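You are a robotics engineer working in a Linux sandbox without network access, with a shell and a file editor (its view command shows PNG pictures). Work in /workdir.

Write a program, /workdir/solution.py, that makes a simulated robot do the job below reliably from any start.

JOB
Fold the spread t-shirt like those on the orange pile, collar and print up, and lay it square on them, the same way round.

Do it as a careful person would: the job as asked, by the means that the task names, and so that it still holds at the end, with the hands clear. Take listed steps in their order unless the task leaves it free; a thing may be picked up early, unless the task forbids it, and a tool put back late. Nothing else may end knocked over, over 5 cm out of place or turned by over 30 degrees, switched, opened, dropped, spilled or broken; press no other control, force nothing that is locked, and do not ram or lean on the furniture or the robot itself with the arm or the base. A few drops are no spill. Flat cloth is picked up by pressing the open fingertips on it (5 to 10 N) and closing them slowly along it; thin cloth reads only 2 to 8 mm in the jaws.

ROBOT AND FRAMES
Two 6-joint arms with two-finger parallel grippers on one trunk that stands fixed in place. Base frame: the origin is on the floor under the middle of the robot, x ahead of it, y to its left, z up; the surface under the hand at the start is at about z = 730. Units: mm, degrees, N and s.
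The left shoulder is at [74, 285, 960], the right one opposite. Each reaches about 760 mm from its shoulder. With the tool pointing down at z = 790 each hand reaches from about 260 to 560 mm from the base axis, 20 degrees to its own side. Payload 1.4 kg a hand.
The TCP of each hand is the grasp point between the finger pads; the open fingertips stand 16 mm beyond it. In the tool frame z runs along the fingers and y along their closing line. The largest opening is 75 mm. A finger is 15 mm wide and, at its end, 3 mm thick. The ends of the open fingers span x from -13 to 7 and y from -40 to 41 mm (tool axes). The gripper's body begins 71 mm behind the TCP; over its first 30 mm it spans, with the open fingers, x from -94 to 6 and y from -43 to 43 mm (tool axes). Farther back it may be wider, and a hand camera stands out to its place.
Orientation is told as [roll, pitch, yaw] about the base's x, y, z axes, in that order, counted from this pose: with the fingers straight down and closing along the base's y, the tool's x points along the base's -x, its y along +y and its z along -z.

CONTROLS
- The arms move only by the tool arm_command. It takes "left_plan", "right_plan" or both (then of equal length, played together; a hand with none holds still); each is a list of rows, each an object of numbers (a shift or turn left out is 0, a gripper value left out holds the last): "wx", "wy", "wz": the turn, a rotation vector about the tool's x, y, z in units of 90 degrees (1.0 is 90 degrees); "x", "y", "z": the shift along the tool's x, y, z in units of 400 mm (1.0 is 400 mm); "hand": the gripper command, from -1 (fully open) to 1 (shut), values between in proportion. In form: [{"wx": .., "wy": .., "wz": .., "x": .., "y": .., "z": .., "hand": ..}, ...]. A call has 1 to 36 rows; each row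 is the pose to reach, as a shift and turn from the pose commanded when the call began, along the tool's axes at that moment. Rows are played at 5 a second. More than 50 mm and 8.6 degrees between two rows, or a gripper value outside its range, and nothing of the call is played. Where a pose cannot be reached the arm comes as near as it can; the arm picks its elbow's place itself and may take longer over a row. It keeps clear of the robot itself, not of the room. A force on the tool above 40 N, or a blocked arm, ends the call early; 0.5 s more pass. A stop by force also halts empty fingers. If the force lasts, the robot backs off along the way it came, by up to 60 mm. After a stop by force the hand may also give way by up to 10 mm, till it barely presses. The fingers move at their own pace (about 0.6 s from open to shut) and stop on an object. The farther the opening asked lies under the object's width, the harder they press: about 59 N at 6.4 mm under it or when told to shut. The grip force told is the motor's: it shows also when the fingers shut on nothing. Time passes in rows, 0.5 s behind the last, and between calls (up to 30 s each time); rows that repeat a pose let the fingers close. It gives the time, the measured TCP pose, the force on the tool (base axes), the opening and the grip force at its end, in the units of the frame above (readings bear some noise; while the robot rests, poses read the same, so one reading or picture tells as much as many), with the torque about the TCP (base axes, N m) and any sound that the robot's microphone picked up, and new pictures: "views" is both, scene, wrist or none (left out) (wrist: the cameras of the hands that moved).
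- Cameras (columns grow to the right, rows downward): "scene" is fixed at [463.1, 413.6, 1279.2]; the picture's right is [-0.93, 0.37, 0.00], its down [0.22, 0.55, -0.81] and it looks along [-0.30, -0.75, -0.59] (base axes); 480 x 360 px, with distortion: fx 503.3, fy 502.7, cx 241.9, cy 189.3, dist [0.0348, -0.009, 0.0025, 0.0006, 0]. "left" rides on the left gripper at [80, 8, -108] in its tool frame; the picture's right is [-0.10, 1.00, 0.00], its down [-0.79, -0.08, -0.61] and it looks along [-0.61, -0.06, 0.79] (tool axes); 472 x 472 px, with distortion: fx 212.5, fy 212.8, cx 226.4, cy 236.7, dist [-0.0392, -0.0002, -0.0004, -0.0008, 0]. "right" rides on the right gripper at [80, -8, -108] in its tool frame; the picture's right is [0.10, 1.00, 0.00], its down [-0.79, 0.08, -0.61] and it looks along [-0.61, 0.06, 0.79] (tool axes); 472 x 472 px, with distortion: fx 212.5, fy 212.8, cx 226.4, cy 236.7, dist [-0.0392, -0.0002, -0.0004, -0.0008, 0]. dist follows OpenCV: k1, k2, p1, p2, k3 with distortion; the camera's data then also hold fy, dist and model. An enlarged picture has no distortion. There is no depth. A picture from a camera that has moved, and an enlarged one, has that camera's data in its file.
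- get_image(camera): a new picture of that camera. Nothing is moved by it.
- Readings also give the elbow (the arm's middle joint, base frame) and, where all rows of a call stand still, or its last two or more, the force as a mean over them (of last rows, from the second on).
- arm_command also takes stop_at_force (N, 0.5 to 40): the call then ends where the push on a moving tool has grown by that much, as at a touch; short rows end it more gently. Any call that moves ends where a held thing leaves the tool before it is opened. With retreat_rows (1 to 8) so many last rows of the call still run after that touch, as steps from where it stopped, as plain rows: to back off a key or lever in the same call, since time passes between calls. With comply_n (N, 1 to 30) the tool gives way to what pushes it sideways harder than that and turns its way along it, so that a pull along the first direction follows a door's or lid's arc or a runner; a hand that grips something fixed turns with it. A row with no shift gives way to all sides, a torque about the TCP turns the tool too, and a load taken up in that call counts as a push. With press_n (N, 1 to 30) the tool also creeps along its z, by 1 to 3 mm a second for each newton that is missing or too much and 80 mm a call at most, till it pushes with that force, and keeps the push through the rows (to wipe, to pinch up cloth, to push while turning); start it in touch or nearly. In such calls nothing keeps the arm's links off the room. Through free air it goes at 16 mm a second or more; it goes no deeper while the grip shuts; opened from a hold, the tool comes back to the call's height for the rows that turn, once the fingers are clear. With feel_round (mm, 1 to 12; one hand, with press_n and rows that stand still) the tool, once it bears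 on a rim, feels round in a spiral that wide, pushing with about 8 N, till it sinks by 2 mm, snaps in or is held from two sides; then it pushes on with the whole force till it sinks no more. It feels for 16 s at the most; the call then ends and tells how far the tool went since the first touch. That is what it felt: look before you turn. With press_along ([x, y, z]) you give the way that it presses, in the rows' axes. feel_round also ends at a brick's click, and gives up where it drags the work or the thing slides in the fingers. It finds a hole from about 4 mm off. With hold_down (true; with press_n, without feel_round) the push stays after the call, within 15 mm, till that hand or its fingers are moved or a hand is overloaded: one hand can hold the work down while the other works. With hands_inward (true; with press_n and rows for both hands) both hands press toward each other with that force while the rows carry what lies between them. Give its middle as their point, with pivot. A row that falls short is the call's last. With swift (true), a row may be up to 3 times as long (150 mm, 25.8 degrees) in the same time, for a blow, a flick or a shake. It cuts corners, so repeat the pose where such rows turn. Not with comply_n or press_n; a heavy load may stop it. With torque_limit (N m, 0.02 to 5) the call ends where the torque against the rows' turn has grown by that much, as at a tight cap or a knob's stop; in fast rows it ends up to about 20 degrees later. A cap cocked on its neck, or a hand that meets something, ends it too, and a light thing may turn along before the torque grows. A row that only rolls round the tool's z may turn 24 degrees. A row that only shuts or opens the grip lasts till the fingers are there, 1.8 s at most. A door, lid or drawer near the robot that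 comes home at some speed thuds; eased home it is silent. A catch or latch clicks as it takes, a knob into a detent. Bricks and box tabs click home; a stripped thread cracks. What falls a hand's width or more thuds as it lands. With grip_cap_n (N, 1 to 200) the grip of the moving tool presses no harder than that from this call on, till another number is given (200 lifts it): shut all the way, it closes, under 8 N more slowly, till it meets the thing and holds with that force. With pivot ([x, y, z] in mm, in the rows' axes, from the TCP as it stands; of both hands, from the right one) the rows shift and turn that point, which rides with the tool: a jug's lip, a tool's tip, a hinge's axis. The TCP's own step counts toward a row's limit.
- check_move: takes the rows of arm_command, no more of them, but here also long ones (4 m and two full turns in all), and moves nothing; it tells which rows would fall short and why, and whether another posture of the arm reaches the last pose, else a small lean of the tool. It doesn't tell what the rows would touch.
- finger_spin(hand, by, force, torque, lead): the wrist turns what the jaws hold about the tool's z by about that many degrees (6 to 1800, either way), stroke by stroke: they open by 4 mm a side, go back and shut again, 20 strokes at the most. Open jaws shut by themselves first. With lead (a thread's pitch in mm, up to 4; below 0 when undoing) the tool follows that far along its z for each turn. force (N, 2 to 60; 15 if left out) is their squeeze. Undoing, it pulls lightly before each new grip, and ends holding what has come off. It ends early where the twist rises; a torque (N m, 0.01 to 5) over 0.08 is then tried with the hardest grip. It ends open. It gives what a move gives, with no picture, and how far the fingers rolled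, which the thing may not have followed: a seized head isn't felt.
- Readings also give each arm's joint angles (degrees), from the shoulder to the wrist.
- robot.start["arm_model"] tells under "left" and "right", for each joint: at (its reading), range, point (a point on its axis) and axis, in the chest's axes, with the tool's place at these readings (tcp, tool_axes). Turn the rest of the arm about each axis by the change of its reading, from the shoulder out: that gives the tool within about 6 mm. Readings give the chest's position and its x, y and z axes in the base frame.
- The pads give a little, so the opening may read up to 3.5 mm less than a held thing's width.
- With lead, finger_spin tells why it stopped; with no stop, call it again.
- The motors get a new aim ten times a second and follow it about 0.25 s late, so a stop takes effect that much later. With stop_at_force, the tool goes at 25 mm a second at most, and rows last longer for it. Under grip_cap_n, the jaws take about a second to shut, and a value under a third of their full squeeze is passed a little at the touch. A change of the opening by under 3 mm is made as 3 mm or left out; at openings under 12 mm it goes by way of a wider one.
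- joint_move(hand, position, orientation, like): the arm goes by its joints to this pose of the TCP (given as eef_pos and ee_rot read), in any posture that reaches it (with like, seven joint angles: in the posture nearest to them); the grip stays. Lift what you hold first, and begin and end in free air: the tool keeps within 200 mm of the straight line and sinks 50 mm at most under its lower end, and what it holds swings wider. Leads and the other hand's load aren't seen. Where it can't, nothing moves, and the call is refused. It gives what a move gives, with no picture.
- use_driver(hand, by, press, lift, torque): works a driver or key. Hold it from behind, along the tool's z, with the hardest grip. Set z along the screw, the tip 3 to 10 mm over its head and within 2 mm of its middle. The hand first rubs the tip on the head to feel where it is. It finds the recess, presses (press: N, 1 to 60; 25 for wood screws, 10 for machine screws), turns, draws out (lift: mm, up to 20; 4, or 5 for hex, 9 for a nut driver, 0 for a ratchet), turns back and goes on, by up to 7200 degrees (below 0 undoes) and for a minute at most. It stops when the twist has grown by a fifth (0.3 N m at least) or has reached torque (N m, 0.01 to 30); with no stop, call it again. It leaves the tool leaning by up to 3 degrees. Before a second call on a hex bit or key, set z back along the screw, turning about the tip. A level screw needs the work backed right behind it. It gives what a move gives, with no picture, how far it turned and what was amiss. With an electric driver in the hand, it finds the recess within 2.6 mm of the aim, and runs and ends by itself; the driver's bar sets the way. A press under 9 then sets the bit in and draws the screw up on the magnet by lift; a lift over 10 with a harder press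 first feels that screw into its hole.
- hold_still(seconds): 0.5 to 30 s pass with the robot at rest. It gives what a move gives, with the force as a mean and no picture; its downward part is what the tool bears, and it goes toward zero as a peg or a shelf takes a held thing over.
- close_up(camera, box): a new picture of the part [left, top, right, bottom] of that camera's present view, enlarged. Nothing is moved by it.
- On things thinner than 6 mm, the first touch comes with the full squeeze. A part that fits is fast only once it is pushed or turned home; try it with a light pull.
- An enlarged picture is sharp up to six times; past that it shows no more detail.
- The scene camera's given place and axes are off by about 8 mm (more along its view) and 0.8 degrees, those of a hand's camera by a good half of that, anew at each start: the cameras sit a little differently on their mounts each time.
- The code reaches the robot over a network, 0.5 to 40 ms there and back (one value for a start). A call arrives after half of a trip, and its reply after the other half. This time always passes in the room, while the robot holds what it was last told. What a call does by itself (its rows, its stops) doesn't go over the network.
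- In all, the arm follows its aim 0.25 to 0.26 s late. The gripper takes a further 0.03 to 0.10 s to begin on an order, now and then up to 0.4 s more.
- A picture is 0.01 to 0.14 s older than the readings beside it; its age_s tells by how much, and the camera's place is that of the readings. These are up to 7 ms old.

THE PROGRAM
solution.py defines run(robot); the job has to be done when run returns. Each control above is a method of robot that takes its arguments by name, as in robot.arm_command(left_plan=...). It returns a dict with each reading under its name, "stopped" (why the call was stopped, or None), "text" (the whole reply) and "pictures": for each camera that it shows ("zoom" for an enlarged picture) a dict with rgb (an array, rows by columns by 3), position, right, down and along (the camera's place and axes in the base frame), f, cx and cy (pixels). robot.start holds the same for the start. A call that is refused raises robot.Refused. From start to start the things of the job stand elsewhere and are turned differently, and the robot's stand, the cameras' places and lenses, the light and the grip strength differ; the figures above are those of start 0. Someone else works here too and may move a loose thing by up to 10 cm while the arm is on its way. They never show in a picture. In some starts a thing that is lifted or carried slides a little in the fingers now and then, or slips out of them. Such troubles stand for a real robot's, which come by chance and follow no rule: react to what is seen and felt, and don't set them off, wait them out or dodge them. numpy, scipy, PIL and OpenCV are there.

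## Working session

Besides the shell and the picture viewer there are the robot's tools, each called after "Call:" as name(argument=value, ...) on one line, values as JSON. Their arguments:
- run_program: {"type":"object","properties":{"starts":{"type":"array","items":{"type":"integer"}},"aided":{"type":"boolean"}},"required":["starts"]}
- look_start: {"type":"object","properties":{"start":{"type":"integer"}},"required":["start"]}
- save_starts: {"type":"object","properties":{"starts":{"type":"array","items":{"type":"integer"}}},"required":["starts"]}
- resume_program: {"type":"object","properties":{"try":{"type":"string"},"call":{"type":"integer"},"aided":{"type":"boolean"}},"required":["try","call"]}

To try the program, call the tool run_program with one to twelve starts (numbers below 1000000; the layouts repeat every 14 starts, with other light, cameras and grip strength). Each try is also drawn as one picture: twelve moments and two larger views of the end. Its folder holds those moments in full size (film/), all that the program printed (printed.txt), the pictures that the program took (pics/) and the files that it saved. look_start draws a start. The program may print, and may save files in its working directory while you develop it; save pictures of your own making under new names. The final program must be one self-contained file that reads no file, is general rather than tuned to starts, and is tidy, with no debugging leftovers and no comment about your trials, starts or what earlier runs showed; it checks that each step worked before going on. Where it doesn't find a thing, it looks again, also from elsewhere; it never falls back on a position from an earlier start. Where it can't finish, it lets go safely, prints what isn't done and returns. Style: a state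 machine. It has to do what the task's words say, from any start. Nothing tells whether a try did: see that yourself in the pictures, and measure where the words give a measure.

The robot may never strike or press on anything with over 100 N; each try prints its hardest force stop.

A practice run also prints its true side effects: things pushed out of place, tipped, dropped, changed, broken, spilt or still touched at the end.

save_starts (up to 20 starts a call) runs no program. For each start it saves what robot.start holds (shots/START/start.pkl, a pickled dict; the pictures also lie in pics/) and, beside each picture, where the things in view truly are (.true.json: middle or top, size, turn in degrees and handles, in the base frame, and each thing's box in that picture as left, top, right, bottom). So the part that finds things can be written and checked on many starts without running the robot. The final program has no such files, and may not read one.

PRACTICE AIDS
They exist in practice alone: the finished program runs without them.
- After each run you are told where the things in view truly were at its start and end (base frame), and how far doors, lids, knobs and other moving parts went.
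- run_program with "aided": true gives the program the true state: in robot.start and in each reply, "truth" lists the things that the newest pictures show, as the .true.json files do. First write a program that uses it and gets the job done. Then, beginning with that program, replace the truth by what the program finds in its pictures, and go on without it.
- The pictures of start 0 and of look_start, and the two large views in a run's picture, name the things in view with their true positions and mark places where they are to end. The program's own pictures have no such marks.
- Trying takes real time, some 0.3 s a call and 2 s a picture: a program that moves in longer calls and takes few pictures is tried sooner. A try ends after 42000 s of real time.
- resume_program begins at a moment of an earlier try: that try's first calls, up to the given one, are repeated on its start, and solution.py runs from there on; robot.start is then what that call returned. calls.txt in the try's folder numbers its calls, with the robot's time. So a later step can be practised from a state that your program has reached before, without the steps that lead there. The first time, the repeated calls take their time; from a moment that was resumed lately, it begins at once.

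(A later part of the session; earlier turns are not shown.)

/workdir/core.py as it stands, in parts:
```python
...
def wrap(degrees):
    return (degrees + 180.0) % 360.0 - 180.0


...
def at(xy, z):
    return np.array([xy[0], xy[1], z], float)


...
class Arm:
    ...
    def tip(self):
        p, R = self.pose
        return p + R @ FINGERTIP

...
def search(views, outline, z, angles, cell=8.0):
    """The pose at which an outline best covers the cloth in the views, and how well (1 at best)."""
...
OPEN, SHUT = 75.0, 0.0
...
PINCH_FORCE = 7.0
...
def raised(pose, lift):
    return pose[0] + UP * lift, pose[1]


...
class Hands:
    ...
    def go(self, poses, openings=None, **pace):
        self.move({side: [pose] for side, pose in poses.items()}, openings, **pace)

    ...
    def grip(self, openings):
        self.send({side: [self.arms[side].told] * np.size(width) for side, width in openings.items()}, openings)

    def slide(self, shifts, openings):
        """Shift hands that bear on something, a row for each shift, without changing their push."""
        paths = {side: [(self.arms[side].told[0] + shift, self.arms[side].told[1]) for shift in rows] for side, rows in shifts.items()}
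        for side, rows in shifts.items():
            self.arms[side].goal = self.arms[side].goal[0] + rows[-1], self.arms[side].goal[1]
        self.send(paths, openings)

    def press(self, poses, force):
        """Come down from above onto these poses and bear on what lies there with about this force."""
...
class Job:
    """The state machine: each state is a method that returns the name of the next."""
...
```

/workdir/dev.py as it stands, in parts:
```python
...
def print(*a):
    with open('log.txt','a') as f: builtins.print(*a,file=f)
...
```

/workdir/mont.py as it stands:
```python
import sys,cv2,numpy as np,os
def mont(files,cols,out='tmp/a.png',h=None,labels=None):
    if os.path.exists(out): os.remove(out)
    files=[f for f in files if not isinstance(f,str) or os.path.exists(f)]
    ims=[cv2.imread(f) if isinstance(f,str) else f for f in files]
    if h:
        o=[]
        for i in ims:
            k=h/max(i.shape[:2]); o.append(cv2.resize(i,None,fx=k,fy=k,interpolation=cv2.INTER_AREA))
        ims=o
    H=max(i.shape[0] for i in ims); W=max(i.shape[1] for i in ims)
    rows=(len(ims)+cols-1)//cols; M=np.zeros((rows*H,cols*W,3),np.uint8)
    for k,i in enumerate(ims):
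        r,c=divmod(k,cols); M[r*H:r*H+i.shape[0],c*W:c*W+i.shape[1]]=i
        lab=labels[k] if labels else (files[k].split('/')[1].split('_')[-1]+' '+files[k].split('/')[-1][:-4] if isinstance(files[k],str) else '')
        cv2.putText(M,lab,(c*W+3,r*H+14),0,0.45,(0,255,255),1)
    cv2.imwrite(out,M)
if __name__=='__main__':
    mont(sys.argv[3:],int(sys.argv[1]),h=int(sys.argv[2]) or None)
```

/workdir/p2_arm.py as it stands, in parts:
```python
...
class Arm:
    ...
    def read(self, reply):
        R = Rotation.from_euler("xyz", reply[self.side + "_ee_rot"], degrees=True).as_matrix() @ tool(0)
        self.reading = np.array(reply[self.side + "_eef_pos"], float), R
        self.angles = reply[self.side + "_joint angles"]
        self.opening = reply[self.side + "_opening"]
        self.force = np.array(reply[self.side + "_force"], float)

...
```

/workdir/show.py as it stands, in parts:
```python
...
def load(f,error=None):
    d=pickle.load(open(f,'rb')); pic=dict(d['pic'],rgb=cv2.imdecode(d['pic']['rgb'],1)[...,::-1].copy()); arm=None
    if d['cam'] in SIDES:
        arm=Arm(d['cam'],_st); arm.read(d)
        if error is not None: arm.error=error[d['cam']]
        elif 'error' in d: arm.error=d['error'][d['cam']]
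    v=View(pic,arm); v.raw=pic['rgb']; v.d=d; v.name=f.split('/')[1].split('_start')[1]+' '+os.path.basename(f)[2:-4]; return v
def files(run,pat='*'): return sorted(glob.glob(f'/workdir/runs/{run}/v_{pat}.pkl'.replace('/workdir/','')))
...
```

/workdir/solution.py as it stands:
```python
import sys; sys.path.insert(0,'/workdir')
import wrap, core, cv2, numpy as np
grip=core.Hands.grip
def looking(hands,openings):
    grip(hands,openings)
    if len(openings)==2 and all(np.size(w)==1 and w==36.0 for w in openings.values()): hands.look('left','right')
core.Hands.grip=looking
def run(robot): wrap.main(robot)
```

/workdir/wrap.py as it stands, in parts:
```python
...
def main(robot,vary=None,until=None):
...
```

Call:
run_program(starts=[148,149,150,151,152,153,154,155,156,157,158,159], aided=true)

```text
start 148: the program ran to its end; ended at 226 s after 198 calls; force stops 0; side effects: none; picture: runs/050_start148/film.png
truly, at the start (base frame, mm): orange t-shirt middle [467.0, -4.0, 732.0], its own corners (two of the hem, then the upper outer ends) [[635.0, -195.0, 732.0], [700.0, 99.0, 732.0], [418.0, 242.0, 733.0], [319.0, -207.0, 733.0]], the middle of its top edge [291.0, 35.0, 732.0], 100% lying open; folded orange t-shirt middle [362.0, -421.0, 781.0], turned -90.0 degrees; folded orange t-shirt middle [368.0, -423.0, 760.0], turned -89.0 degrees; folded orange t-shirt middle [362.0, -418.0, 740.0], turned -91.0 degrees
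truly, at the end (base frame, mm): orange t-shirt middle [352.0, -421.0, 802.0], its own corners (two of the hem, then the upper outer ends) [[459.0, -393.0, 804.0], [451.0, -447.0, 800.0], [399.0, -406.0, 808.0], [324.0, -379.0, 802.0]], the middle of its top edge [431.0, -434.0, 799.0], 30% lying open; folded orange t-shirt middle [362.0, -421.0, 781.0], turned -90.0 degrees; folded orange t-shirt middle [368.0, -423.0, 760.0], turned -89.0 degrees; folded orange t-shirt middle [362.0, -418.0, 740.0], turned -91.0 degrees
Done: the shirt lies on the pile, its size off by 13 mm and its edges by up to 11 mm
end None t=226 real=1559

start 149: the program ran to its end; ended at 202 s after 179 calls; force stops 0; side effects: none; picture: runs/050_start149/film.png
truly, at the start (base frame, mm): orange t-shirt middle [432.0, -45.0, 732.0], its own corners (two of the hem, then the upper outer ends) [[616.0, -221.0, 732.0], [655.0, 78.0, 733.0], [362.0, 197.0, 733.0], [302.0, -260.0, 733.0]], the middle of its top edge [254.0, -21.0, 732.0], 100% lying open; folded orange t-shirt middle [312.0, -471.0, 781.0], turned -90.0 degrees; folded orange t-shirt middle [318.0, -473.0, 760.0], turned -89.0 degrees; folded orange t-shirt middle [312.0, -468.0, 740.0], turned -91.0 degrees
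truly, at the end (base frame, mm): orange t-shirt middle [291.0, -472.0, 802.0], its own corners (two of the hem, then the upper outer ends) [[394.0, -435.0, 802.0], [396.0, -501.0, 799.0], [328.0, -434.0, 801.0], [247.0, -436.0, 800.0]], the middle of its top edge [368.0, -476.0, 797.0], 29% lying open; folded orange t-shirt middle [308.0, -473.0, 781.0], turned -91.0 degrees; folded orange t-shirt middle [314.0, -475.0, 760.0], turned -90.0 degrees; folded orange t-shirt middle [308.0, -470.0, 740.0], turned -92.0 degrees
Done: the shirt lies on the pile, its size off by 9 mm and its edges by up to 15 mm
end None t=202 real=1424

start 150: the program ran to its end; ended at 218 s after 186 calls; force stops 0; side effects: none; picture: runs/050_start150/film.png
truly, at the start (base frame, mm): orange t-shirt middle [481.0, -89.0, 732.0], its own corners (two of the hem, then the upper outer ends) [[695.0, -227.0, 732.0], [677.0, 73.0, 732.0], [366.0, 134.0, 733.0], [394.0, -325.0, 733.0]], the middle of its top edge [301.0, -100.0, 732.0], 100% lying open; folded orange t-shirt middle [362.0, -521.0, 781.0], turned -90.0 degrees; folded orange t-shirt middle [368.0, -523.0, 760.0], turned -89.0 degrees; folded orange t-shirt middle [362.0, -518.0, 740.0], turned -91.0 degrees
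truly, at the end (base frame, mm): orange t-shirt middle [347.0, -521.0, 803.0], its own corners (two of the hem, then the upper outer ends) [[445.0, -515.0, 800.0], [451.0, -545.0, 801.0], [370.0, -496.0, 808.0], [325.0, -501.0, 800.0]], the middle of its top edge [427.0, -526.0, 798.0], 29% lying open; folded orange t-shirt middle [362.0, -522.0, 781.0], turned -90.0 degrees; folded orange t-shirt middle [368.0, -523.0, 760.0], turned -89.0 degrees; folded orange t-shirt middle [362.0, -518.0, 740.0], turned -91.0 degrees
Done: the shirt lies on the pile, its size off by 13 mm and its edges by up to 13 mm
end None t=218 real=1661

start 151: the program ran to its end; ended at 224 s after 190 calls; force stops 0; side effects: none; picture: runs/050_start151/film.png
truly, at the start (base frame, mm): orange t-shirt middle [479.0, 92.0, 732.0], its own corners (two of the hem, then the upper outer ends) [[618.0, -120.0, 732.0], [723.0, 162.0, 732.0], [465.0, 344.0, 733.0], [303.0, -88.0, 733.0]], the middle of its top edge [310.0, 156.0, 732.0], 100% lying open; folded orange t-shirt middle [362.0, -371.0, 781.0], turned -90.0 degrees; folded orange t-shirt middle [368.0, -373.0, 760.0], turned -89.0 degrees; folded orange t-shirt middle [362.0, -368.0, 740.0], turned -91.0 degrees
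truly, at the end (base frame, mm): orange t-shirt middle [352.0, -376.0, 802.0], its own corners (two of the hem, then the upper outer ends) [[451.0, -355.0, 801.0], [446.0, -413.0, 798.0], [403.0, -346.0, 801.0], [348.0, -337.0, 799.0]], the middle of its top edge [431.0, -393.0, 797.0], 29% lying open; folded orange t-shirt middle [362.0, -371.0, 781.0], turned -90.0 degrees; folded orange t-shirt middle [368.0, -373.0, 760.0], turned -89.0 degrees; folded orange t-shirt middle [362.0, -368.0, 740.0], turned -91.0 degrees
Done: the shirt lies on the pile, its size off by 17 mm and its edges by up to 13 mm
end None t=224 real=1523

start 152: the program ran to its end; ended at 211 s after 183 calls; force stops 0; side effects: none; picture: runs/050_start152/film.png
truly, at the start (base frame, mm): orange t-shirt middle [428.0, 1.0, 732.0], its own corners (two of the hem, then the upper outer ends) [[590.0, -195.0, 732.0], [664.0, 97.0, 732.0], [387.0, 249.0, 733.0], [274.0, -197.0, 733.0]], the middle of its top edge [254.0, 45.0, 732.0], 100% lying open; folded orange t-shirt middle [312.0, -421.0, 781.0], turned -90.0 degrees; folded orange t-shirt middle [318.0, -423.0, 760.0], turned -89.0 degrees; folded orange t-shirt middle [312.0, -418.0, 740.0], turned -91.0 degrees
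truly, at the end (base frame, mm): orange t-shirt middle [305.0, -416.0, 802.0], its own corners (two of the hem, then the upper outer ends) [[405.0, -381.0, 803.0], [407.0, -446.0, 799.0], [346.0, -395.0, 804.0], [273.0, -387.0, 800.0]], the middle of its top edge [385.0, -417.0, 797.0], 29% lying open; folded orange t-shirt middle [312.0, -421.0, 781.0], turned -90.0 degrees
Done: the shirt lies on the pile, its size off by 20 mm and its edges by up to 23 mm
end None t=211 real=1509

start 153: the program ran to its end; ended at 215 s after 180 calls; force stops 0; side effects: none; picture: runs/050_start153/film.png
truly, at the start (base frame, mm): orange t-shirt middle [374.0, -90.0, 732.0], its own corners (two of the hem, then the upper outer ends) [[575.0, -247.0, 732.0], [584.0, 54.0, 732.0], [280.0, 143.0, 733.0], [266.0, -317.0, 733.0]], the middle of its top edge [194.0, -85.0, 732.0], 100% lying open; folded orange t-shirt middle [312.0, -471.0, 781.0], turned -90.0 degrees; folded orange t-shirt middle [318.0, -473.0, 760.0], turned -89.0 degrees; folded orange t-shirt middle [312.0, -468.0, 740.0], turned -91.0 degrees
truly, at the end (base frame, mm): orange t-shirt middle [300.0, -470.0, 802.0], its own corners (two of the hem, then the upper outer ends) [[402.0, -450.0, 810.0], [404.0, -503.0, 798.0], [336.0, -442.0, 804.0], [295.0, -490.0, 796.0]], the middle of its top edge [382.0, -469.0, 796.0], 29% lying open; folded orange t-shirt middle [312.0, -472.0, 781.0], turned -90.0 degrees; folded orange t-shirt middle [318.0, -473.0, 760.0], turned -89.0 degrees; folded orange t-shirt middle [312.0, -468.0, 740.0], turned -91.0 degrees
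Done: the shirt lies on the pile, its size off by 14 mm and its edges by up to 14 mm
end None t=215 real=1607

start 154: the program ran to its end; ended at 213 s after 180 calls; force stops 0; side effects: none; picture: runs/050_start154/film.png
truly, at the start (base frame, mm): orange t-shirt middle [420.0, -46.0, 732.0], its own corners (two of the hem, then the upper outer ends) [[610.0, -215.0, 732.0], [639.0, 84.0, 733.0], [342.0, 193.0, 733.0], [297.0, -265.0, 733.0]], the middle of its top edge [241.0, -28.0, 732.0], 100% lying open; folded orange t-shirt middle [312.0, -521.0, 781.0], turned -90.0 degrees; folded orange t-shirt middle [318.0, -523.0, 760.0], turned -89.0 degrees; folded orange t-shirt middle [312.0, -518.0, 740.0], turned -91.0 degrees
truly, at the end (base frame, mm): orange t-shirt middle [298.0, -520.0, 802.0], its own corners (two of the hem, then the upper outer ends) [[413.0, -489.0, 804.0], [407.0, -559.0, 799.0], [317.0, -492.0, 807.0], [283.0, -498.0, 796.0]], the middle of its top edge [372.0, -533.0, 797.0], 31% lying open; folded orange t-shirt middle [312.0, -521.0, 781.0], turned -90.0 degrees; folded orange t-shirt middle [312.0, -518.0, 740.0], turned -91.0 degrees
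Done: the shirt lies on the pile, its size off by 16 mm and its edges by up to 16 mm
end None t=213 real=1614

start 155: the program ran to its end; ended at 205 s after 180 calls; force stops 0; side effects: none; picture: runs/050_start155/film.png
truly, at the start (base frame, mm): orange t-shirt middle [494.0, 42.0, 732.0], its own corners (two of the hem, then the upper outer ends) [[702.0, -105.0, 732.0], [697.0, 196.0, 732.0], [389.0, 270.0, 733.0], [397.0, -190.0, 733.0]], the middle of its top edge [314.0, 39.0, 732.0], 100% lying open; folded orange t-shirt middle [412.0, -371.0, 781.0], turned -90.0 degrees; folded orange t-shirt middle [418.0, -373.0, 760.0], turned -89.0 degrees; folded orange t-shirt middle [412.0, -368.0, 740.0], turned -91.0 degrees
truly, at the end (base frame, mm): orange t-shirt middle [396.0, -374.0, 802.0], its own corners (two of the hem, then the upper outer ends) [[506.0, -345.0, 808.0], [501.0, -413.0, 799.0], [421.0, -344.0, 804.0], [392.0, -376.0, 796.0]], the middle of its top edge [474.0, -381.0, 802.0], 30% lying open; folded orange t-shirt middle [412.0, -371.0, 781.0], turned -90.0 degrees; folded orange t-shirt middle [418.0, -373.0, 760.0], turned -89.0 degrees; folded orange t-shirt middle [412.0, -368.0, 740.0], turned -91.0 degrees
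Done: the shirt lies on the pile, its size off by 15 mm and its edges by up to 12 mm
end None t=205 real=1478

start 156: the program ran to its end; ended at 362 s after 368 calls; force stops 0; side effects: none; picture: runs/050_start156/film.png
truly, at the start (base frame, mm): orange t-shirt middle [397.0, 90.0, 732.0], its own corners (two of the hem, then the upper outer ends) [[622.0, -29.0, 732.0], [578.0, 269.0, 732.0], [264.0, 303.0, 733.0], [331.0, -152.0, 733.0]], the middle of its top edge [219.0, 64.0, 732.0], 100% lying open; folded orange t-shirt middle [312.0, -321.0, 781.0], turned -90.0 degrees; folded orange t-shirt middle [318.0, -323.0, 760.0], turned -89.0 degrees; folded orange t-shirt middle [312.0, -318.0, 740.0], turned -91.0 degrees
truly, at the end (base frame, mm): orange t-shirt middle [451.0, 62.0, 737.0], its own corners (two of the hem, then the upper outer ends) [[399.0, 247.0, 741.0], [467.0, 262.0, 740.0], [400.0, -29.0, 735.0], [509.0, -20.0, 746.0]], the middle of its top edge [467.0, -108.0, 735.0], 50% lying open; folded orange t-shirt middle [312.0, -321.0, 781.0], turned -90.0 degrees; folded orange t-shirt middle [318.0, -323.0, 760.0], turned -89.0 degrees; folded orange t-shirt middle [312.0, -318.0, 740.0], turned -91.0 degrees
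halve: the shirt has been moved
halve: the fingers did not catch the cloth
halve: the fingers did not catch the cloth
halve: the shirt has been moved
halve: the shirt has been moved
Not done: the shirt is only partly folded
end None t=362 real=2704

start 157: the program ran to its end; ended at 209 s after 178 calls; force stops 0; side effects: none; picture: runs/050_start157/film.png
truly, at the start (base frame, mm): orange t-shirt middle [526.0, 87.0, 732.0], its own corners (two of the hem, then the upper outer ends) [[709.0, -90.0, 732.0], [750.0, 209.0, 732.0], [458.0, 329.0, 733.0], [395.0, -127.0, 733.0]], the middle of its top edge [348.0, 112.0, 732.0], 100% lying open; folded orange t-shirt middle [412.0, -321.0, 781.0], turned -90.0 degrees; folded orange t-shirt middle [418.0, -323.0, 760.0], turned -89.0 degrees; folded orange t-shirt middle [412.0, -318.0, 740.0], turned -91.0 degrees
truly, at the end (base frame, mm): orange t-shirt middle [397.0, -322.0, 803.0], its own corners (two of the hem, then the upper outer ends) [[500.0, -296.0, 800.0], [490.0, -355.0, 797.0], [440.0, -294.0, 801.0], [354.0, -290.0, 798.0]], the middle of its top edge [482.0, -325.0, 797.0], 28% lying open; folded orange t-shirt middle [412.0, -321.0, 781.0], turned -90.0 degrees; folded orange t-shirt middle [418.0, -323.0, 760.0], turned -89.0 degrees; folded orange t-shirt middle [412.0, -318.0, 740.0], turned -91.0 degrees
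Done: the shirt lies on the pile, its size off by 9 mm and its edges by up to 8 mm
end None t=209 real=1567

start 158: the program ran to its end; ended at 216 s after 181 calls; force stops 0; side effects: none; picture: runs/050_start158/film.png
truly, at the start (base frame, mm): orange t-shirt middle [416.0, -57.0, 732.0], its own corners (two of the hem, then the upper outer ends) [[636.0, -185.0, 732.0], [604.0, 115.0, 733.0], [291.0, 162.0, 733.0], [340.0, -296.0, 733.0]], the middle of its top edge [237.0, -76.0, 732.0], 100% lying open; folded orange t-shirt middle [312.0, -471.0, 781.0], turned -90.0 degrees; folded orange t-shirt middle [318.0, -473.0, 760.0], turned -89.0 degrees; folded orange t-shirt middle [312.0, -468.0, 740.0], turned -91.0 degrees
truly, at the end (base frame, mm): orange t-shirt middle [285.0, -473.0, 801.0], its own corners (two of the hem, then the upper outer ends) [[382.0, -436.0, 802.0], [379.0, -503.0, 797.0], [329.0, -445.0, 799.0], [265.0, -465.0, 796.0]], the middle of its top edge [372.0, -461.0, 796.0], 28% lying open; folded orange t-shirt middle [303.0, -474.0, 781.0], turned -89.0 degrees; folded orange t-shirt middle [310.0, -475.0, 760.0], turned -88.0 degrees; folded orange t-shirt middle [304.0, -470.0, 740.0], turned -91.0 degrees
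Done: the shirt lies on the pile, its size off by 16 mm and its edges by up to 21 mm
end None t=216 real=1572

start 159: the program ran to its end; ended at 209 s after 184 calls; force stops 0; side effects: none; picture: runs/050_start159/film.png
truly, at the start (base frame, mm): orange t-shirt middle [509.0, 101.0, 732.0], its own corners (two of the hem, then the upper outer ends) [[728.0, -29.0, 732.0], [699.0, 271.0, 732.0], [386.0, 321.0, 733.0], [431.0, -138.0, 733.0]], the middle of its top edge [330.0, 84.0, 732.0], 100% lying open; folded orange t-shirt middle [412.0, -371.0, 781.0], turned -90.0 degrees; folded orange t-shirt middle [418.0, -373.0, 760.0], turned -89.0 degrees; folded orange t-shirt middle [412.0, -368.0, 740.0], turned -91.0 degrees
truly, at the end (base frame, mm): orange t-shirt middle [403.0, -369.0, 802.0], its own corners (two of the hem, then the upper outer ends) [[510.0, -335.0, 804.0], [501.0, -397.0, 804.0], [456.0, -355.0, 796.0], [356.0, -334.0, 804.0]], the middle of its top edge [480.0, -379.0, 796.0], 30% lying open; folded orange t-shirt middle [412.0, -371.0, 781.0], turned -90.0 degrees; folded orange t-shirt middle [418.0, -373.0, 760.0], turned -89.0 degrees; folded orange t-shirt middle [412.0, -368.0, 740.0], turned -91.0 degrees
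Done: the shirt lies on the pile, its size off by 16 mm and its edges by up to 17 mm
end None t=209 real=1496
```

```bash
cd /workdir; awk '/== halve/{c++} c==1' runs/050_start156/log.txt | cut -c1-190 | head -70; python - <<'EOF'
from show import *
fs=[f for f in files('050_start156','*halve_*') if 'scene' not in f][:24]
vs=[load(f) for f in fs]
mont([v.raw[:330,60:400,::-1] for v in vs],6,h=250,labels=[v.name for v in vs])
EOF
```

```text
== halve after call 80
  #81 t93.1 r552 l tip[444,245,991] err[-1,1,-2] told[-1,-4,12] F[0,0,-1] op 75.0/0 | r tip[443,-91,988] err[-1,0,-3] told[-6,-3,7] F[5,2,2] op 75.0/0 
  > located [ 503.4 -115.5   95.    77.7   98.4   76.2   83.5] 0.83 0.8
  #85 t95.6 r554 r tip[316,-429,978] err[1,1,3] told[-7,0,-3] F[1,-1,0] op 75.0/0 
  #86 t98.3 r555 l tip[427,-103,819] err[-4,0,-2] told[2,1,-11] F[-1,1,1] op 75.0/0 
  > tracked left [-7.7  9.7 -0.3] 1.0
  #88 t99.6 r557 l tip[424,-90,782] err[0,3,-2] told[0,2,-11] F[-1,2,0] op 48.0/0 
  #89 t100.5 r557 l tip[423,-89,760] err[-1,3,0] told[0,1,-13] F[0,-1,0] op 48.0/0 
  #90 t101.2 r558 l tip[423,-92,749] err[0,1,1] told[-2,2,-15] F[-1,0,1] op 48.0/0 
  #91 t102.5 r566 l tip[419,-88,727] err[-4,4,-9] told[-10,12,-28] F[0,0,7] op 48.0/0 
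  > pressed 1.0
  #93 t104.3 r580 l tip[435,-74,728] err[-10,-7,-7] told[-4,23,-29] F[2,-5,9] op 0.0/40 
      T mid [482  80 737] top 755 neck [493 -99 732] hem [439 274 509 284] slv [427 -16 539  -8]
  #94 t105.0 r585 l tip[435,-74,728] err[-10,-7,-7] told[-4,23,-29] F[2,-6,9] op 0.0/40 
  > again left
  #96 t106.0 r591 l tip[437,-76,728] err[-8,-9,-8] told[-6,25,-29] F[2,-5,8] op 48.3/0 
      T mid [484  82 737] top 764 neck [496 -91 736] hem [439 274 509 284] slv [430 -15 541  -5]
  #97 t107.1 r600 l tip[446,-68,771] err[0,-1,-5] told[6,3,18] F[0,0,-2] op 48.3/0 
      T mid [483  82 737] top 763 neck [496 -94 732] hem [439 274 509 284] slv [429 -15 541  -5]
  #98 t109.0 r602 l tip[432,-97,820] err[-4,1,-1] told[2,0,-12] F[-2,3,1] op 75.0/0 
  > tracked left [0.3 9.9 1.1] 1.0
  #100 t110.3 r603 l tip[440,-82,782] err[1,3,-2] told[0,2,-12] F[1,0,2] op 48.0/0 
  #101 t111.0 r603 l tip[441,-83,765] err[1,2,4] told[-3,1,-17] F[0,0,1] op 48.0/0 
  #102 t111.8 r604 l tip[440,-85,752] err[1,0,4] told[-4,3,-17] F[0,0,1] op 48.0/0 
  #103 t113.1 r611 l tip[434,-80,727] err[-5,5,-9] told[-12,10,-28] F[-1,1,5] op 48.0/0 
      T mid [483  82 737] top 758 neck [496 -94 733] hem [439 274 509 284] slv [429 -15 542  -5]
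  #104 t113.8 r617 l tip[434,-80,726] err[-5,5,-10] told[-16,15,-37] F[-3,2,8] op 48.0/0 
  > pressed 1.0
  #106 t115.4 r634 l tip[453,-65,727] err[-12,-11,-9] told[-9,31,-38] F[1,-4,11] op 3.0/32 
      T mid [483  82 737] top 755 neck [496 -94 732] hem [439 274 509 284] slv [429 -16 542  -5]
  #107 t116.1 r640 l tip[454,-65,727] err[-11,-11,-9] told[-10,30,-38] F[-1,-3,10] op 3.0/33 
  #109 t118.1 r663 l tip[453,-61,738] err[-1,3,-3] told[2,-6,10] F[3,-2,-1] op 2.4/54 
      T mid [482  81 737] top 763 neck [493 -89 732] hem [439 274 509 284] slv [426 -17 539  -6]
  #110 t121.5 r700 r tip[569,-89,817] err[-4,2,-4] told[1,2,-8] F[0,0,1] op 75.0/0 
      T mid [482  80 737] top 764 neck [495 -92 732] hem [437 272 507 283] slv [428 -19 540  -7]
  > tracked right [-8.9 -1.3  0.4] 0.0
  #112 t122.3 r709 r tip[564,-93,784] err[0,-1,0] told[4,4,-6] F[-8,-3,-2] op 48.0/0 
  #113 t123.0 r718 r tip[565,-94,768] err[0,-2,7] told[-4,1,-20] F[0,-1,1] op 48.0/0 
  #114 t123.7 r726 r tip[564,-94,751] err[0,-2,3] told[-5,2,-16] F[0,0,1] op 48.0/0 
  #115 t125.0 r740 r tip[561,-94,732] err[-4,-2,-4] told[-19,-4,-34] F[-4,-2,7] op 48.0/0 
  > pressed 0.53
  #117 t127.1 r764 r tip[552,-82,732] err[5,-7,-4] told[-28,1,-35] F[4,1,10] op 0.0/1 
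      T mid [484  77 737] top 766 neck [502 -96 735] hem [436 269 506 282] slv [431 -21 544  -9]
  #118 t127.8 r773 r tip[552,-82,732] err[5,-7,-4] told[-28,1,-35] F[5,0,10] op 0.0/0 
  > again right
  #120 t128.8 r787 r tip[557,-81,733] err[9,-6,-3] told[-32,0,-36] F[5,-1,10] op 47.7/0 
      T mid [484  79 737] top 766 neck [506 -89 743] hem [436 269 506 282] slv [431 -21 543  -8]
  #121 t129.9 r802 r tip[547,-75,770] err[-1,0,-6] told[1,6,20] F[0,-1,-1] op 48.0/0 
      T mid [484  78 737] top 766 neck [499 -95 739] hem [436 269 506 282] slv [431 -21 543  -9]
  #122 t131.7 r821 r tip[567,-86,820] err[-1,0,-1] told[1,-2,-11] F[-1,0,1] op 75.0/0 
  > tracked right [-9.2 -1.9  0.1] 0.0
  #124 t132.5 r831 r tip[559,-88,783] err[-1,0,-1] told[3,1,-5] F[-6,-3,-1] op 48.0/0 
  #125 t133.2 r839 r tip[562,-87,770] err[2,0,8] told[-5,-2,-21] F[0,0,2] op 48.0/0 
  #126 t133.9 r847 r tip[559,-88,752] err[0,0,4] told[-4,-1,-18] F[0,-1,2] op 48.0/0 
  #127 t135.2 r862 r tip[554,-90,732] err[-5,-2,-4] told[-17,-7,-34] F[-1,-1,7] op 48.0/0 
  > pressed 0.44
  #129 t137.3 r889 r tip[546,-77,732] err[8,-11,-4] told[-30,2,-35] F[5,0,11] op 0.3/2 
      T mid [486  74 737] top 767 neck [507 -96 739] hem [437 263 506 277] slv [434 -24 545 -13]
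  #130 t138.0 r900 r tip[546,-77,732] err[8,-11,-4] told[-30,2,-35] F[5,0,10] op 0.3/1 
  > again right
  #132 t139.2 r916 r tip[549,-75,733] err[11,-9,-3] told[-33,0,-35] F[6,-1,11] op 48.0/0 
      T mid [485  75 737] top 767 neck [512 -87 745] hem [437 263 506 277] slv [433 -22 544 -11]
  #133 t140.3 r929 r tip[537,-67,768] err[0,-1,-8] told[1,7,20] F[-1,0,-2] op 48.0/0 
      T mid [485  75 737] top 767 neck [503 -94 748] hem [437 263 506 277] slv [432 -22 544 -12]
  #134 t142.0 r946 r tip[561,-83,818] err[-3,-1,-4] told[1,-1,-3] F[-7,-3,-1] op 75.0/0 
      T mid [485  74 737] top 770 neck [506 -94 749] hem [437 263 506 277] slv [433 -24 544 -12]
  > tracked right [-8.9 -0.3  0.1] 0.0
  #136 t143.3 r958 r tip[555,-85,781] err[0,-3,-3] told[-4,3,-11] F[2,0,1] op 48.0/0 
  #137 t144.1 r964 r tip[557,-84,766] err[1,-2,5] told[-6,2,-19] F[2,0,2] op 48.0/0 
  #138 t144.9 r972 r tip[555,-83,752] err[0,-1,4] told[-5,2,-17] F[0,-1,2] op 48.0/0 
```

View /workdir/tmp/a.png

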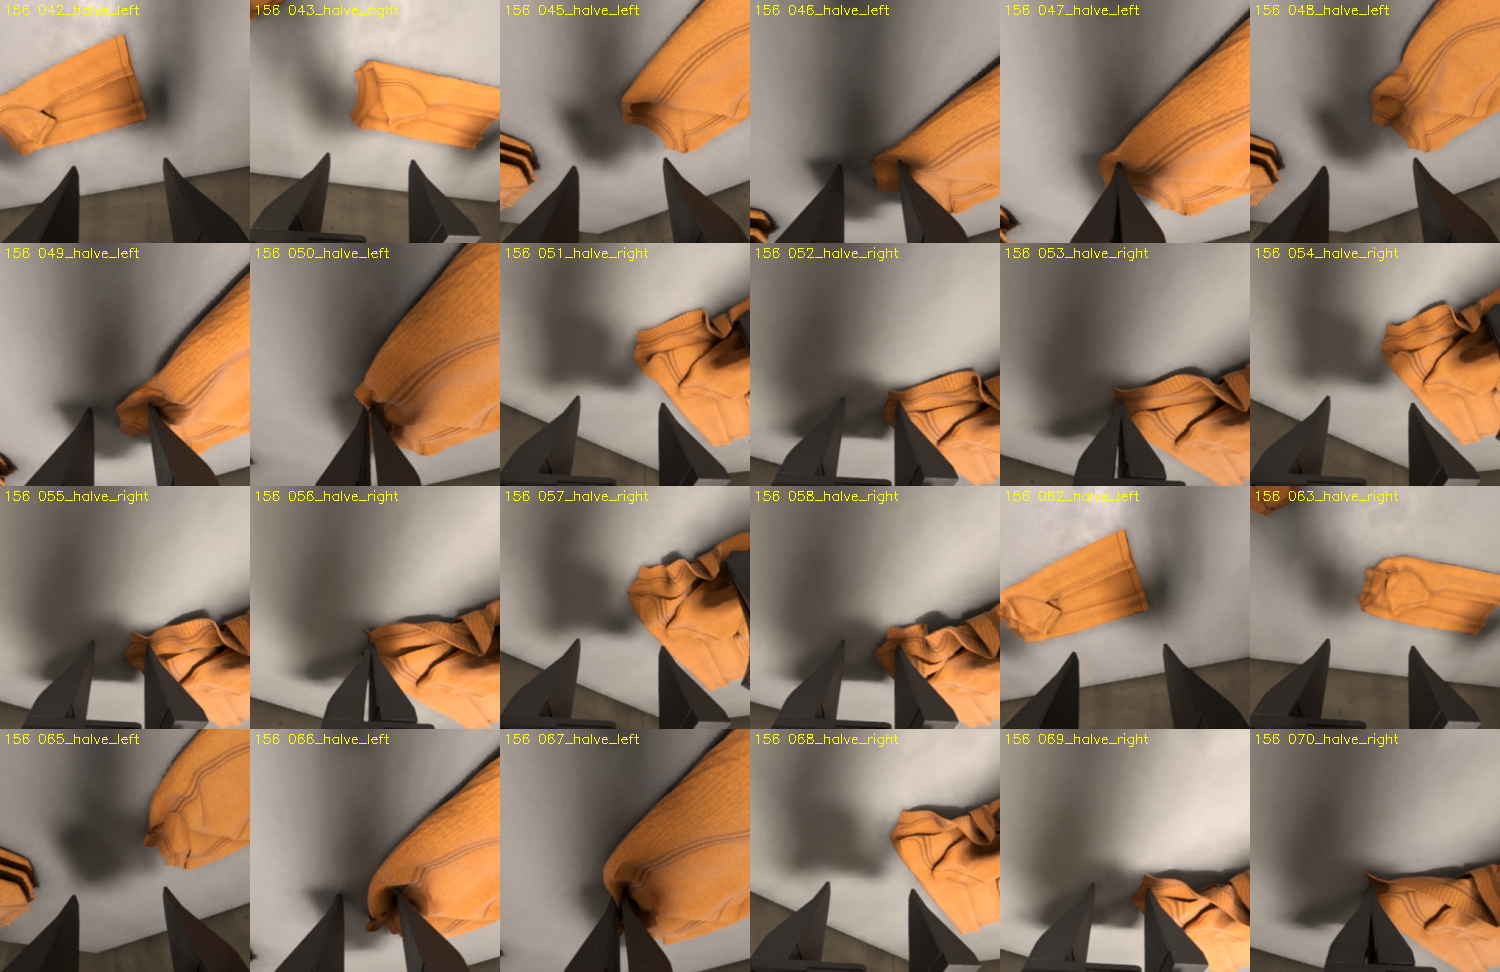

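```bash
cd /workdir; sed -n 62,166p p2_arm.py; cat > t50.py <<'EOF'
# shoulder pinches: tip z at the press, slide achieved, opening/force after the grip
import sys,glob,re
for run in sys.argv[1:]:
  for d in sorted(glob.glob(f'runs/{run}_start*'),key=lambda d:int(d.split('start')[1])):
    L=open(d+'/log.txt').read().split('== ')
    out=[]
    for blk in [b for b in L if b.startswith('halve')][:1]:
        ls=[l for l in blk.split('\n') if l.startswith('  #') or 'pressed' in l]
        for i,l in enumerate(ls):
            if 'pressed' in l and i+2<len(ls):
                a,b=ls[i-1],ls[i+2]
                g=lambda l:re.search(r' ([lr]) tip\[(.*?)\].*F\[(.*?)\] op (\S+)',l).groups()
                s,p,F,_=g(a); _,q,_,op=g(b); p=list(map(int,p.split(','))); q=list(map(int,q.split(',')))
                out.append('%s z%d F%2s mv%2.0f %-7s'%(s,p[2],F.split(',')[2],((p[0]-q[0])**2+(p[1]-q[1])**2)**.5,op))
    print(d.split('start')[1].rjust(3),'|'.join(out[:5]))
EOF
python t50.py 024 038 050; grep -h "op 0.0/" runs/050_start15[0-3]/log.txt | head -5 | cut -c1-120
```

```text
    def clears(self, p, R):
        """True if the pose keeps the hand off the robot's stand and off the foot of its own arm."""
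        centres = p + HAND_BALLS[:, :3] @ R.T
        stand = np.linalg.norm(centres - np.clip(centres, *SHELF), axis=1)
        foot = np.linalg.norm(centres - np.clip(centres, at(self.base, 0), at(self.base, FOOT_TOP)), axis=1) - FOOT_RADIUS
        return bool(np.all(np.minimum(stand, foot) > HAND_BALLS[:, 3] + 10))

    def reaches(self, p, R):
        """True if the pose is clear and leaves room at every joint."""
        angles = self.posture(p, R)[0]
        return bool(self.clears(p, R) and angles[2] > 30 and np.all(angles > self.limits[:, 0] + 7)
                    and np.all(angles < self.limits[:, 1] - 7))

    def leanings(self, p, R):
        axis = cross(unit(at(p - self.base, 0)), UP)
        return (turn(axis * lean) @ R for lean in sorted(range(-40, 70, 2), key=abs))

    def touching(self, tip, yaw, most=46, roll=0.0):
        """The most upright pose with the fingertips at tip and room above it, or None."""
        for tilt in sorted(range(-30, most + 1, 2), key=abs):
            R = tool(yaw, 0, roll) @ turn([0, -tilt, 0])
            p = tip - R @ FINGERTIP + UP * 10 * abs(R[2, 0])
            if all(self.reaches(p + UP * lift, R) for lift in (-25, 0, 60)):
                return p, R
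        return None

    def holding(self, tip, R):
        """The pose with the fingertips at tip, leaned from R in the arm's plane no more than it takes."""
        for leaned in self.leanings(tip, R):
            if self.reaches(tip - leaned @ FINGERTIP, leaned):
                return tip - leaned @ FINGERTIP, leaned
        raise Trouble(f"the {self.side} hand cannot reach {np.round(tip)}")

    def viewing(self, point, yaw, distance):
        """A pose from which the hand's camera has the point in plain view."""
        for R in self.leanings(point, tool(yaw)):
            p = point - R @ (SIGHT * distance + CAMERA)
            if self.reaches(p, R):
                return p, R
        raise Trouble(f"the {self.side} camera cannot be brought over {np.round(point)}")

    def balls(self, p, R):
        """Centres and radii of balls that cover the arm."""
        _, (_, shoulder, elbow, end, wrist, _), axes = self.posture(p, R)
        chain = np.vstack([np.linspace(shoulder, elbow, 5), np.linspace(elbow, end, 7), wrist, wrist + 40 * axes[4]])
        return (np.vstack([chain, p + HAND_BALLS[:, :3] @ R.T]),
                np.r_[[42] * 5, [35] * 6, 45, 40, 40, HAND_BALLS[:, 3]])

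    def twists(self, p, R, point):
        """6 x 6: the turn (degrees) of the tool and the shift of a point on it, per degree of each joint."""
        _, points, axes = self.posture(p, R)
        return np.vstack([axes.T, np.radians(np.cross(axes, point - points)).T])

    def nudged(self, p, R, joints):
        step = self.twists(p, R, p) @ joints
        return p + step[3:], turn(step[:3]) @ R

    def read(self, reply):
        R = Rotation.from_euler("xyz", reply[self.side + "_ee_rot"], degrees=True).as_matrix() @ tool(0)
        self.reading = np.array(reply[self.side + "_eef_pos"], float), R
        self.angles = reply[self.side + "_joint angles"]
        self.opening = reply[self.side + "_opening"]
        self.force = np.array(reply[self.side + "_force"], float)

    @property
    def pose(self):
        """Where the tool truly is."""
        return self.nudged(*self.reading, self.error[:6])

    @property
    def tip(self):
        p, R = self.pose
        return p + R @ FINGERTIP

    @property
    def holds(self):
        """True if the fingers are shut with cloth between them."""
        return 0.3 < self.opening < 10

    def aims(self, poses):
        """What to command for these true poses, allowing for the joints' offsets and friction."""
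        before, result = self.posture(*self.pose)[0], []
        for p, R in poses:
            angles = self.posture(p, R)[0]
            self.lag = np.clip(self.lag + wrap(angles - before), -FRICTION_LAG, FRICTION_LAG)
            result.append(self.nudged(p, R, self.lag - self.error[:6]))
            before = angles
        return result

    def bearing_down(self, pose, force):
        """The command that, instead of this one, pushes the fingertips straight down with this much more force."""
        lever = np.degrees(self.twists(*self.reading, self.reading[0] + self.reading[1] @ FINGERTIP)[5]) / 1000
        return self.nudged(*pose, -COMPLIANCE * lever * force)

    def row(self, p, R):
        shift = self.told[1].T @ (p - self.told[0]) / 400
        spin = turn_of(self.told[1].T @ R) / 90
        return {key: float(value) for key, value in zip(("x", "y", "z", "wx", "wy", "wz"), (*shift, *spin))}


def gap(arms, poses):
    """The least distance between the two arms in these poses."""
    (a, ra), (b, rb) = (arms[side].balls(*poses[side]) for side in SIDES)
    return (np.linalg.norm(a[:, None] - b, axis=2) - ra[:, None] - rb).min()

 30 l z735 F 9 mv22 3.1/54 |r z729 F 7 mv13 3.1/22 
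 87 l z748 F10 mv17 3.1/18 |r z728 F10 mv12 3.1/18 
 88 l z730 F 6 mv18 1.9/56 |r z737 F 8 mv13 3.0/22 
 89 l z737 F10 mv18 2.3/49 |r z727 F 8 mv14 2.7/32 
 90 l z735 F 9 mv16 2.5/60 |r z736 F 9 mv15 3.1/24 
 91 l z738 F10 mv18 2.8/51 |r z735 F 8 mv11 2.8/16 
 92 l z740 F10 mv19 2.4/26 |r z743 F 9 mv14 2.9/58 
 93 l z734 F 9 mv23 3.0/21 |r z731 F 8 mv12 2.5/15 
 94 l z738 F 9 mv23 2.9/26 |r z739 F 9 mv12 3.6/34 
 95 l z727 F 7 mv26 1.9/20 |r z741 F 9 mv11 3.6/39 
 96 l z742 F10 mv21 3.0/22 |r z724 F 8 mv14 3.0/15 
 97 l z736 F 8 mv21 3.1/21 |r z742 F 9 mv12 3.4/24 
112 l z734 F 8 mv25 2.4/59 |r z737 F 9 mv13 3.0/59 
113 l z734 F 8 mv21 2.0/34 |r z734 F 8 mv12 3.4/26 
114 l z746 F11 mv25 3.0/21 |r z734 F 8 mv13 1.9/14 
115 l z735 F 8 mv18 3.7/16 |r z724 F 8 mv11 2.3/54 
116 l z739 F 7 mv24 2.7/25 |r z728 F 7 mv14 0.0/0  |r z727 F 7 mv18 0.0/1  |r z728 F 9 mv 2 0.0/40 
117 l z733 F 8 mv19 3.1/18 |r z729 F 8 mv14 2.5/50 
118 l z732 F10 mv16 2.6/32 |r z736 F 8 mv12 3.2/60 
119 l z734 F 7 mv17 3.0/20 |r z734 F 8 mv12 3.3/32 
120 l z737 F 8 mv23 1.9/30 |r z737 F 7 mv13 3.6/20 
121 l z729 F 8 mv19 2.5/56 |r z740 F 9 mv13 3.4/23 
122 l z732 F 9 mv21 3.0/19 |r z738 F 9 mv14 2.9/55 
123 l z732 F 8 mv21 2.4/56 |r z733 F 8 mv13 2.2/56 
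148 l z743 F 8 mv26 2.5/22 |r z736 F 8 mv12 3.8/20 
149 l z727 F 8 mv27 2.9/15 |r z732 F 8 mv13 2.9/56 
150 l z732 F 9 mv21 2.4/19 |r z740 F 9 mv12 3.9/21 
151 l z736 F 8 mv28 2.6/18 |r z728 F 8 mv12 3.2/21 
152 l z739 F 9 mv18 2.9/24 |r z733 F 8 mv13 3.2/34 
153 l z733 F 8 mv22 2.7/26 |r z738 F 8 mv13 3.8/20 
154 l z746 F 9 mv25 2.6/20 |r z741 F 9 mv13 2.9/29 
155 l z741 F10 mv21 2.4/19 |r z739 F 9 mv13 2.7/59 
156 l z727 F 7 mv21 0.0/40 |l z726 F 8 mv25 3.0/33 |r z732 F 7 mv15 0.0/0  |r z732 F 7 mv15 0.3/1  
157 l z738 F 9 mv16 2.5/28 |r z729 F 7 mv14 2.5/54 
158 l z734 F11 mv23 2.4/57 |r z730 F 8 mv14 3.1/56 
159 l z738 F10 mv20 2.6/18 |r z728 F 8 mv13 3.4/32 
  #19 t18.5 r14 l tip[571,41,814] err[-6,3,-8] told[11,-5,3] F[-7,3,-2] op 0.0/37 | r tip[317,-429,973] err[3,1,-2] told
  #20 t19.7 r15 l tip[576,39,765] err[-2,1,3] told[-1,1,-18] F[0,0,1] op 0.0/38 
  #21 t20.4 r15 l tip[579,37,755] err[1,-1,6] told[-4,3,-20] F[0,0,0] op 0.0/37 
  #22 t21.6 r19 l tip[576,39,734] err[-2,1,-3] told[-13,7,-28] F[0,0,6] op 0.0/37 
  #23 t23.9 r42 l tip[522,172,729] err[-51,133,-6] told[-32,21,-29] F[5,-3,10] op 0.0/37 
```

```bash
cd /workdir; cat > tmp/sol_051.py <<'EOF'
import sys; sys.path.insert(0,'/workdir')
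import wrap, core, cv2, numpy as np
from core import *
wrap.SOURCE='050'
n=[0]
def zoom(job,side):
    n[0]+=1; cv2.imwrite('zoom_%02d_%s.png'%(n[0],side),job.hands.robot.r.close_up(camera=side,box=[160,150,320,270])['pictures']['zoom']['rgb'][...,::-1])
def pinch(self,poses,opening,slides):
    self.hands.go({side: raised(pose, 48) for side, pose in poses.items()}, dict.fromkeys(poses, opening))
    self.hands.press(poses, PINCH_FORCE); side=next(iter(poses)); zoom(self,side)
    before = {side: self.arms[side].tip[:2] for side in poses}
    for k in range(1,6):
        self.hands.slide({side:[at(slides[side],0)/5]},{side:[opening*(1-k/5)]}); zoom(self,side)
    if n[0]>=12 and side=='right': raise SystemExit
    self.hands.grip(dict.fromkeys(poses, SHUT))
    return before
core.Job.pinch=pinch
def run(robot):
    try: wrap.main(robot,until='carry')
    except SystemExit: pass
EOF
cp tmp/sol_051.py solution.py; grep -n "" runs/050_start156/calls.txt | sed -n 78,83p
```

```text
78:78 87.2 s get_image
79:79 87.2 s get_image
80:80 89.1 s arm_command
81:81 93.1 s arm_command
82:82 93.1 s get_image
83:83 93.1 s get_image
```

Call:
resume_program(try="050_start156", call=80, aided=true)

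```text
start 156: the program crashed; ended at 89 s after 0 calls; force stops 0; side effects: none; picture: runs/051_start156/film.png
truly, at the start (base frame, mm): orange t-shirt middle [397.0, 90.0, 732.0], its own corners (two of the hem, then the upper outer ends) [[622.0, -29.0, 732.0], [578.0, 269.0, 732.0], [264.0, 303.0, 733.0], [331.0, -152.0, 733.0]], the middle of its top edge [219.0, 64.0, 732.0], 100% lying open; folded orange t-shirt middle [312.0, -321.0, 781.0], turned -90.0 degrees; folded orange t-shirt middle [318.0, -323.0, 760.0], turned -89.0 degrees; folded orange t-shirt middle [312.0, -318.0, 740.0], turned -91.0 degrees
truly, at the end (base frame, mm): orange t-shirt middle [485.0, 85.0, 737.0], its own corners (two of the hem, then the upper outer ends) [[438.0, 277.0, 741.0], [508.0, 288.0, 740.0], [430.0, -11.0, 736.0], [544.0, -2.0, 749.0]], the middle of its top edge [497.0, -94.0, 732.0], 53% lying open; folded orange t-shirt middle [312.0, -321.0, 781.0], turned -90.0 degrees; folded orange t-shirt middle [318.0, -323.0, 760.0], turned -89.0 degrees; folded orange t-shirt middle [312.0, -318.0, 740.0], turned -91.0 degrees
Traceback (most recent call last):
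  File "solution.py", line 19, in run
    try: wrap.main(robot,until='carry')
         ^^^^^^^^^
AttributeError: 'function' object has no attribute 'main'
```

```bash
cd /workdir; sed -i 's/^import wrap, core, cv2/import wrap as W, core, cv2/; s/wrap\.SOURCE/W.SOURCE/; s/wrap\.main/W.main/' tmp/sol_051.py; cp tmp/sol_051.py solution.py; head -5 solution.py; ls runs | tail -3
```

```text
import sys; sys.path.insert(0,'/workdir')
import wrap as W, core, cv2, numpy as np
from core import *
W.SOURCE='050'
n=[0]
050_start158
050_start159
051_start156
```

Call:
resume_program(try="050_start156", call=80, aided=true)

```text
start 156: the program ran to its end; ended at 125 s after 42 calls; force stops 0; side effects: tee is still touched; picture: runs/052_start156/film.png
truly, at the start (base frame, mm): orange t-shirt middle [397.0, 90.0, 732.0], its own corners (two of the hem, then the upper outer ends) [[622.0, -29.0, 732.0], [578.0, 269.0, 732.0], [264.0, 303.0, 733.0], [331.0, -152.0, 733.0]], the middle of its top edge [219.0, 64.0, 732.0], 100% lying open; folded orange t-shirt middle [312.0, -321.0, 781.0], turned -90.0 degrees; folded orange t-shirt middle [318.0, -323.0, 760.0], turned -89.0 degrees; folded orange t-shirt middle [312.0, -318.0, 740.0], turned -91.0 degrees
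truly, at the end (base frame, mm): orange t-shirt middle [486.0, 73.0, 737.0], its own corners (two of the hem, then the upper outer ends) [[440.0, 266.0, 741.0], [509.0, 278.0, 740.0], [434.0, -24.0, 737.0], [537.0, -20.0, 747.0]], the middle of its top edge [501.0, -99.0, 732.0], 52% lying open; folded orange t-shirt middle [312.0, -318.0, 740.0], turned -91.0 degrees; folded orange t-shirt middle [318.0, -323.0, 760.0], turned -89.0 degrees; folded orange t-shirt middle [312.0, -321.0, 781.0], turned -90.0 degrees
```

```bash
cd /workdir; grep "#" runs/052_start156/log.txt | cut -c1-110 | tail -32; python mont.py 4 380 runs/052_start156/zoom_*.png
```

```text
  #1 t93.1 r2 l tip[444,245,991] err[-1,1,-2] told[-1,-4,12] F[-1,1,-2] op 75.0/0 | r tip[443,-91,988] err[-1,
  #5 t95.8 r5 r tip[314,-431,977] err[0,-1,3] told[-5,2,-3] F[2,-1,1] op 75.0/0 
  #6 t98.5 r6 l tip[426,-101,816] err[-6,2,-6] told[4,-1,-8] F[-2,2,-1] op 75.0/0 
  #8 t99.8 r8 l tip[425,-90,781] err[0,3,-3] told[1,2,-10] F[1,-1,1] op 48.0/0 
  #9 t100.5 r8 l tip[424,-90,764] err[0,3,4] told[-1,1,-17] F[0,0,0] op 48.0/0 
  #10 t101.4 r9 l tip[425,-92,749] err[0,1,1] told[-2,2,-15] F[1,-1,1] op 48.0/0 
  #11 t102.7 r14 l tip[420,-87,727] err[-4,5,-9] told[-10,10,-28] F[-3,2,6] op 48.0/0 
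  #12 t103.4 r18 l tip[420,-87,726] err[-5,5,-9] told[-13,13,-34] F[-3,3,8] op 48.0/0 
  #13 t104.6 r24 l tip[422,-85,726] err[-7,2,-9] told[-11,17,-34] F[-3,0,9] op 38.1/0 
  #14 t105.4 r28 l tip[425,-82,727] err[-9,-1,-9] told[-9,19,-34] F[0,-3,12] op 28.8/0 
  #15 t106.6 r34 l tip[428,-79,727] err[-9,-2,-8] told[-9,21,-34] F[0,-2,12] op 18.9/0 
  #16 t107.9 r41 l tip[434,-75,727] err[-8,-4,-8] told[-10,22,-35] F[-1,-3,10] op 9.3/0 
  #17 t109.1 r48 l tip[436,-73,728] err[-10,-7,-8] told[-8,25,-35] F[2,-6,11] op 2.4/21 
  #18 t109.9 r53 l tip[436,-73,728] err[-10,-7,-8] told[-8,25,-35] F[3,-4,11] op 2.4/21 
  #19 t112.1 r69 l tip[435,-70,738] err[-1,3,-3] told[2,-5,11] F[4,-3,0] op 2.1/20 
  #20 t115.2 r88 r tip[568,-90,816] err[-6,1,-5] told[3,3,-8] F[-3,-1,0] op 75.0/0 
  #22 t116.5 r97 r tip[559,-76,785] err[-2,2,0] told[-3,0,-14] F[0,1,2] op 48.0/0 
  #23 t117.2 r101 r tip[559,-77,767] err[-2,0,5] told[-2,-1,-19] F[0,0,1] op 48.0/0 
  #24 t118.0 r106 r tip[561,-78,754] err[0,0,6] told[-4,-2,-19] F[0,0,1] op 48.0/0 
  #25 t119.3 r114 r tip[555,-79,732] err[-6,-1,-4] told[-16,-8,-35] F[-6,-4,8] op 48.0/0 
  #26 t120.5 r123 r tip[553,-77,732] err[-4,-2,-5] told[-18,-7,-35] F[0,-1,9] op 38.1/0 
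  #27 t121.8 r131 r tip[552,-75,732] err[-1,-4,-5] told[-21,-6,-35] F[4,0,10] op 29.1/0 
  #28 t123.0 r139 r tip[551,-72,732] err[1,-4,-4] told[-23,-5,-35] F[5,1,10] op 18.9/0 
  #29 t123.8 r144 r tip[549,-69,732] err[2,-5,-4] told[-24,-5,-35] F[3,1,11] op 8.4/2 
  #30 t124.5 r151 r tip[549,-68,733] err[5,-7,-4] told[-27,-3,-36] F[3,0,10] op 3.0/54 
```

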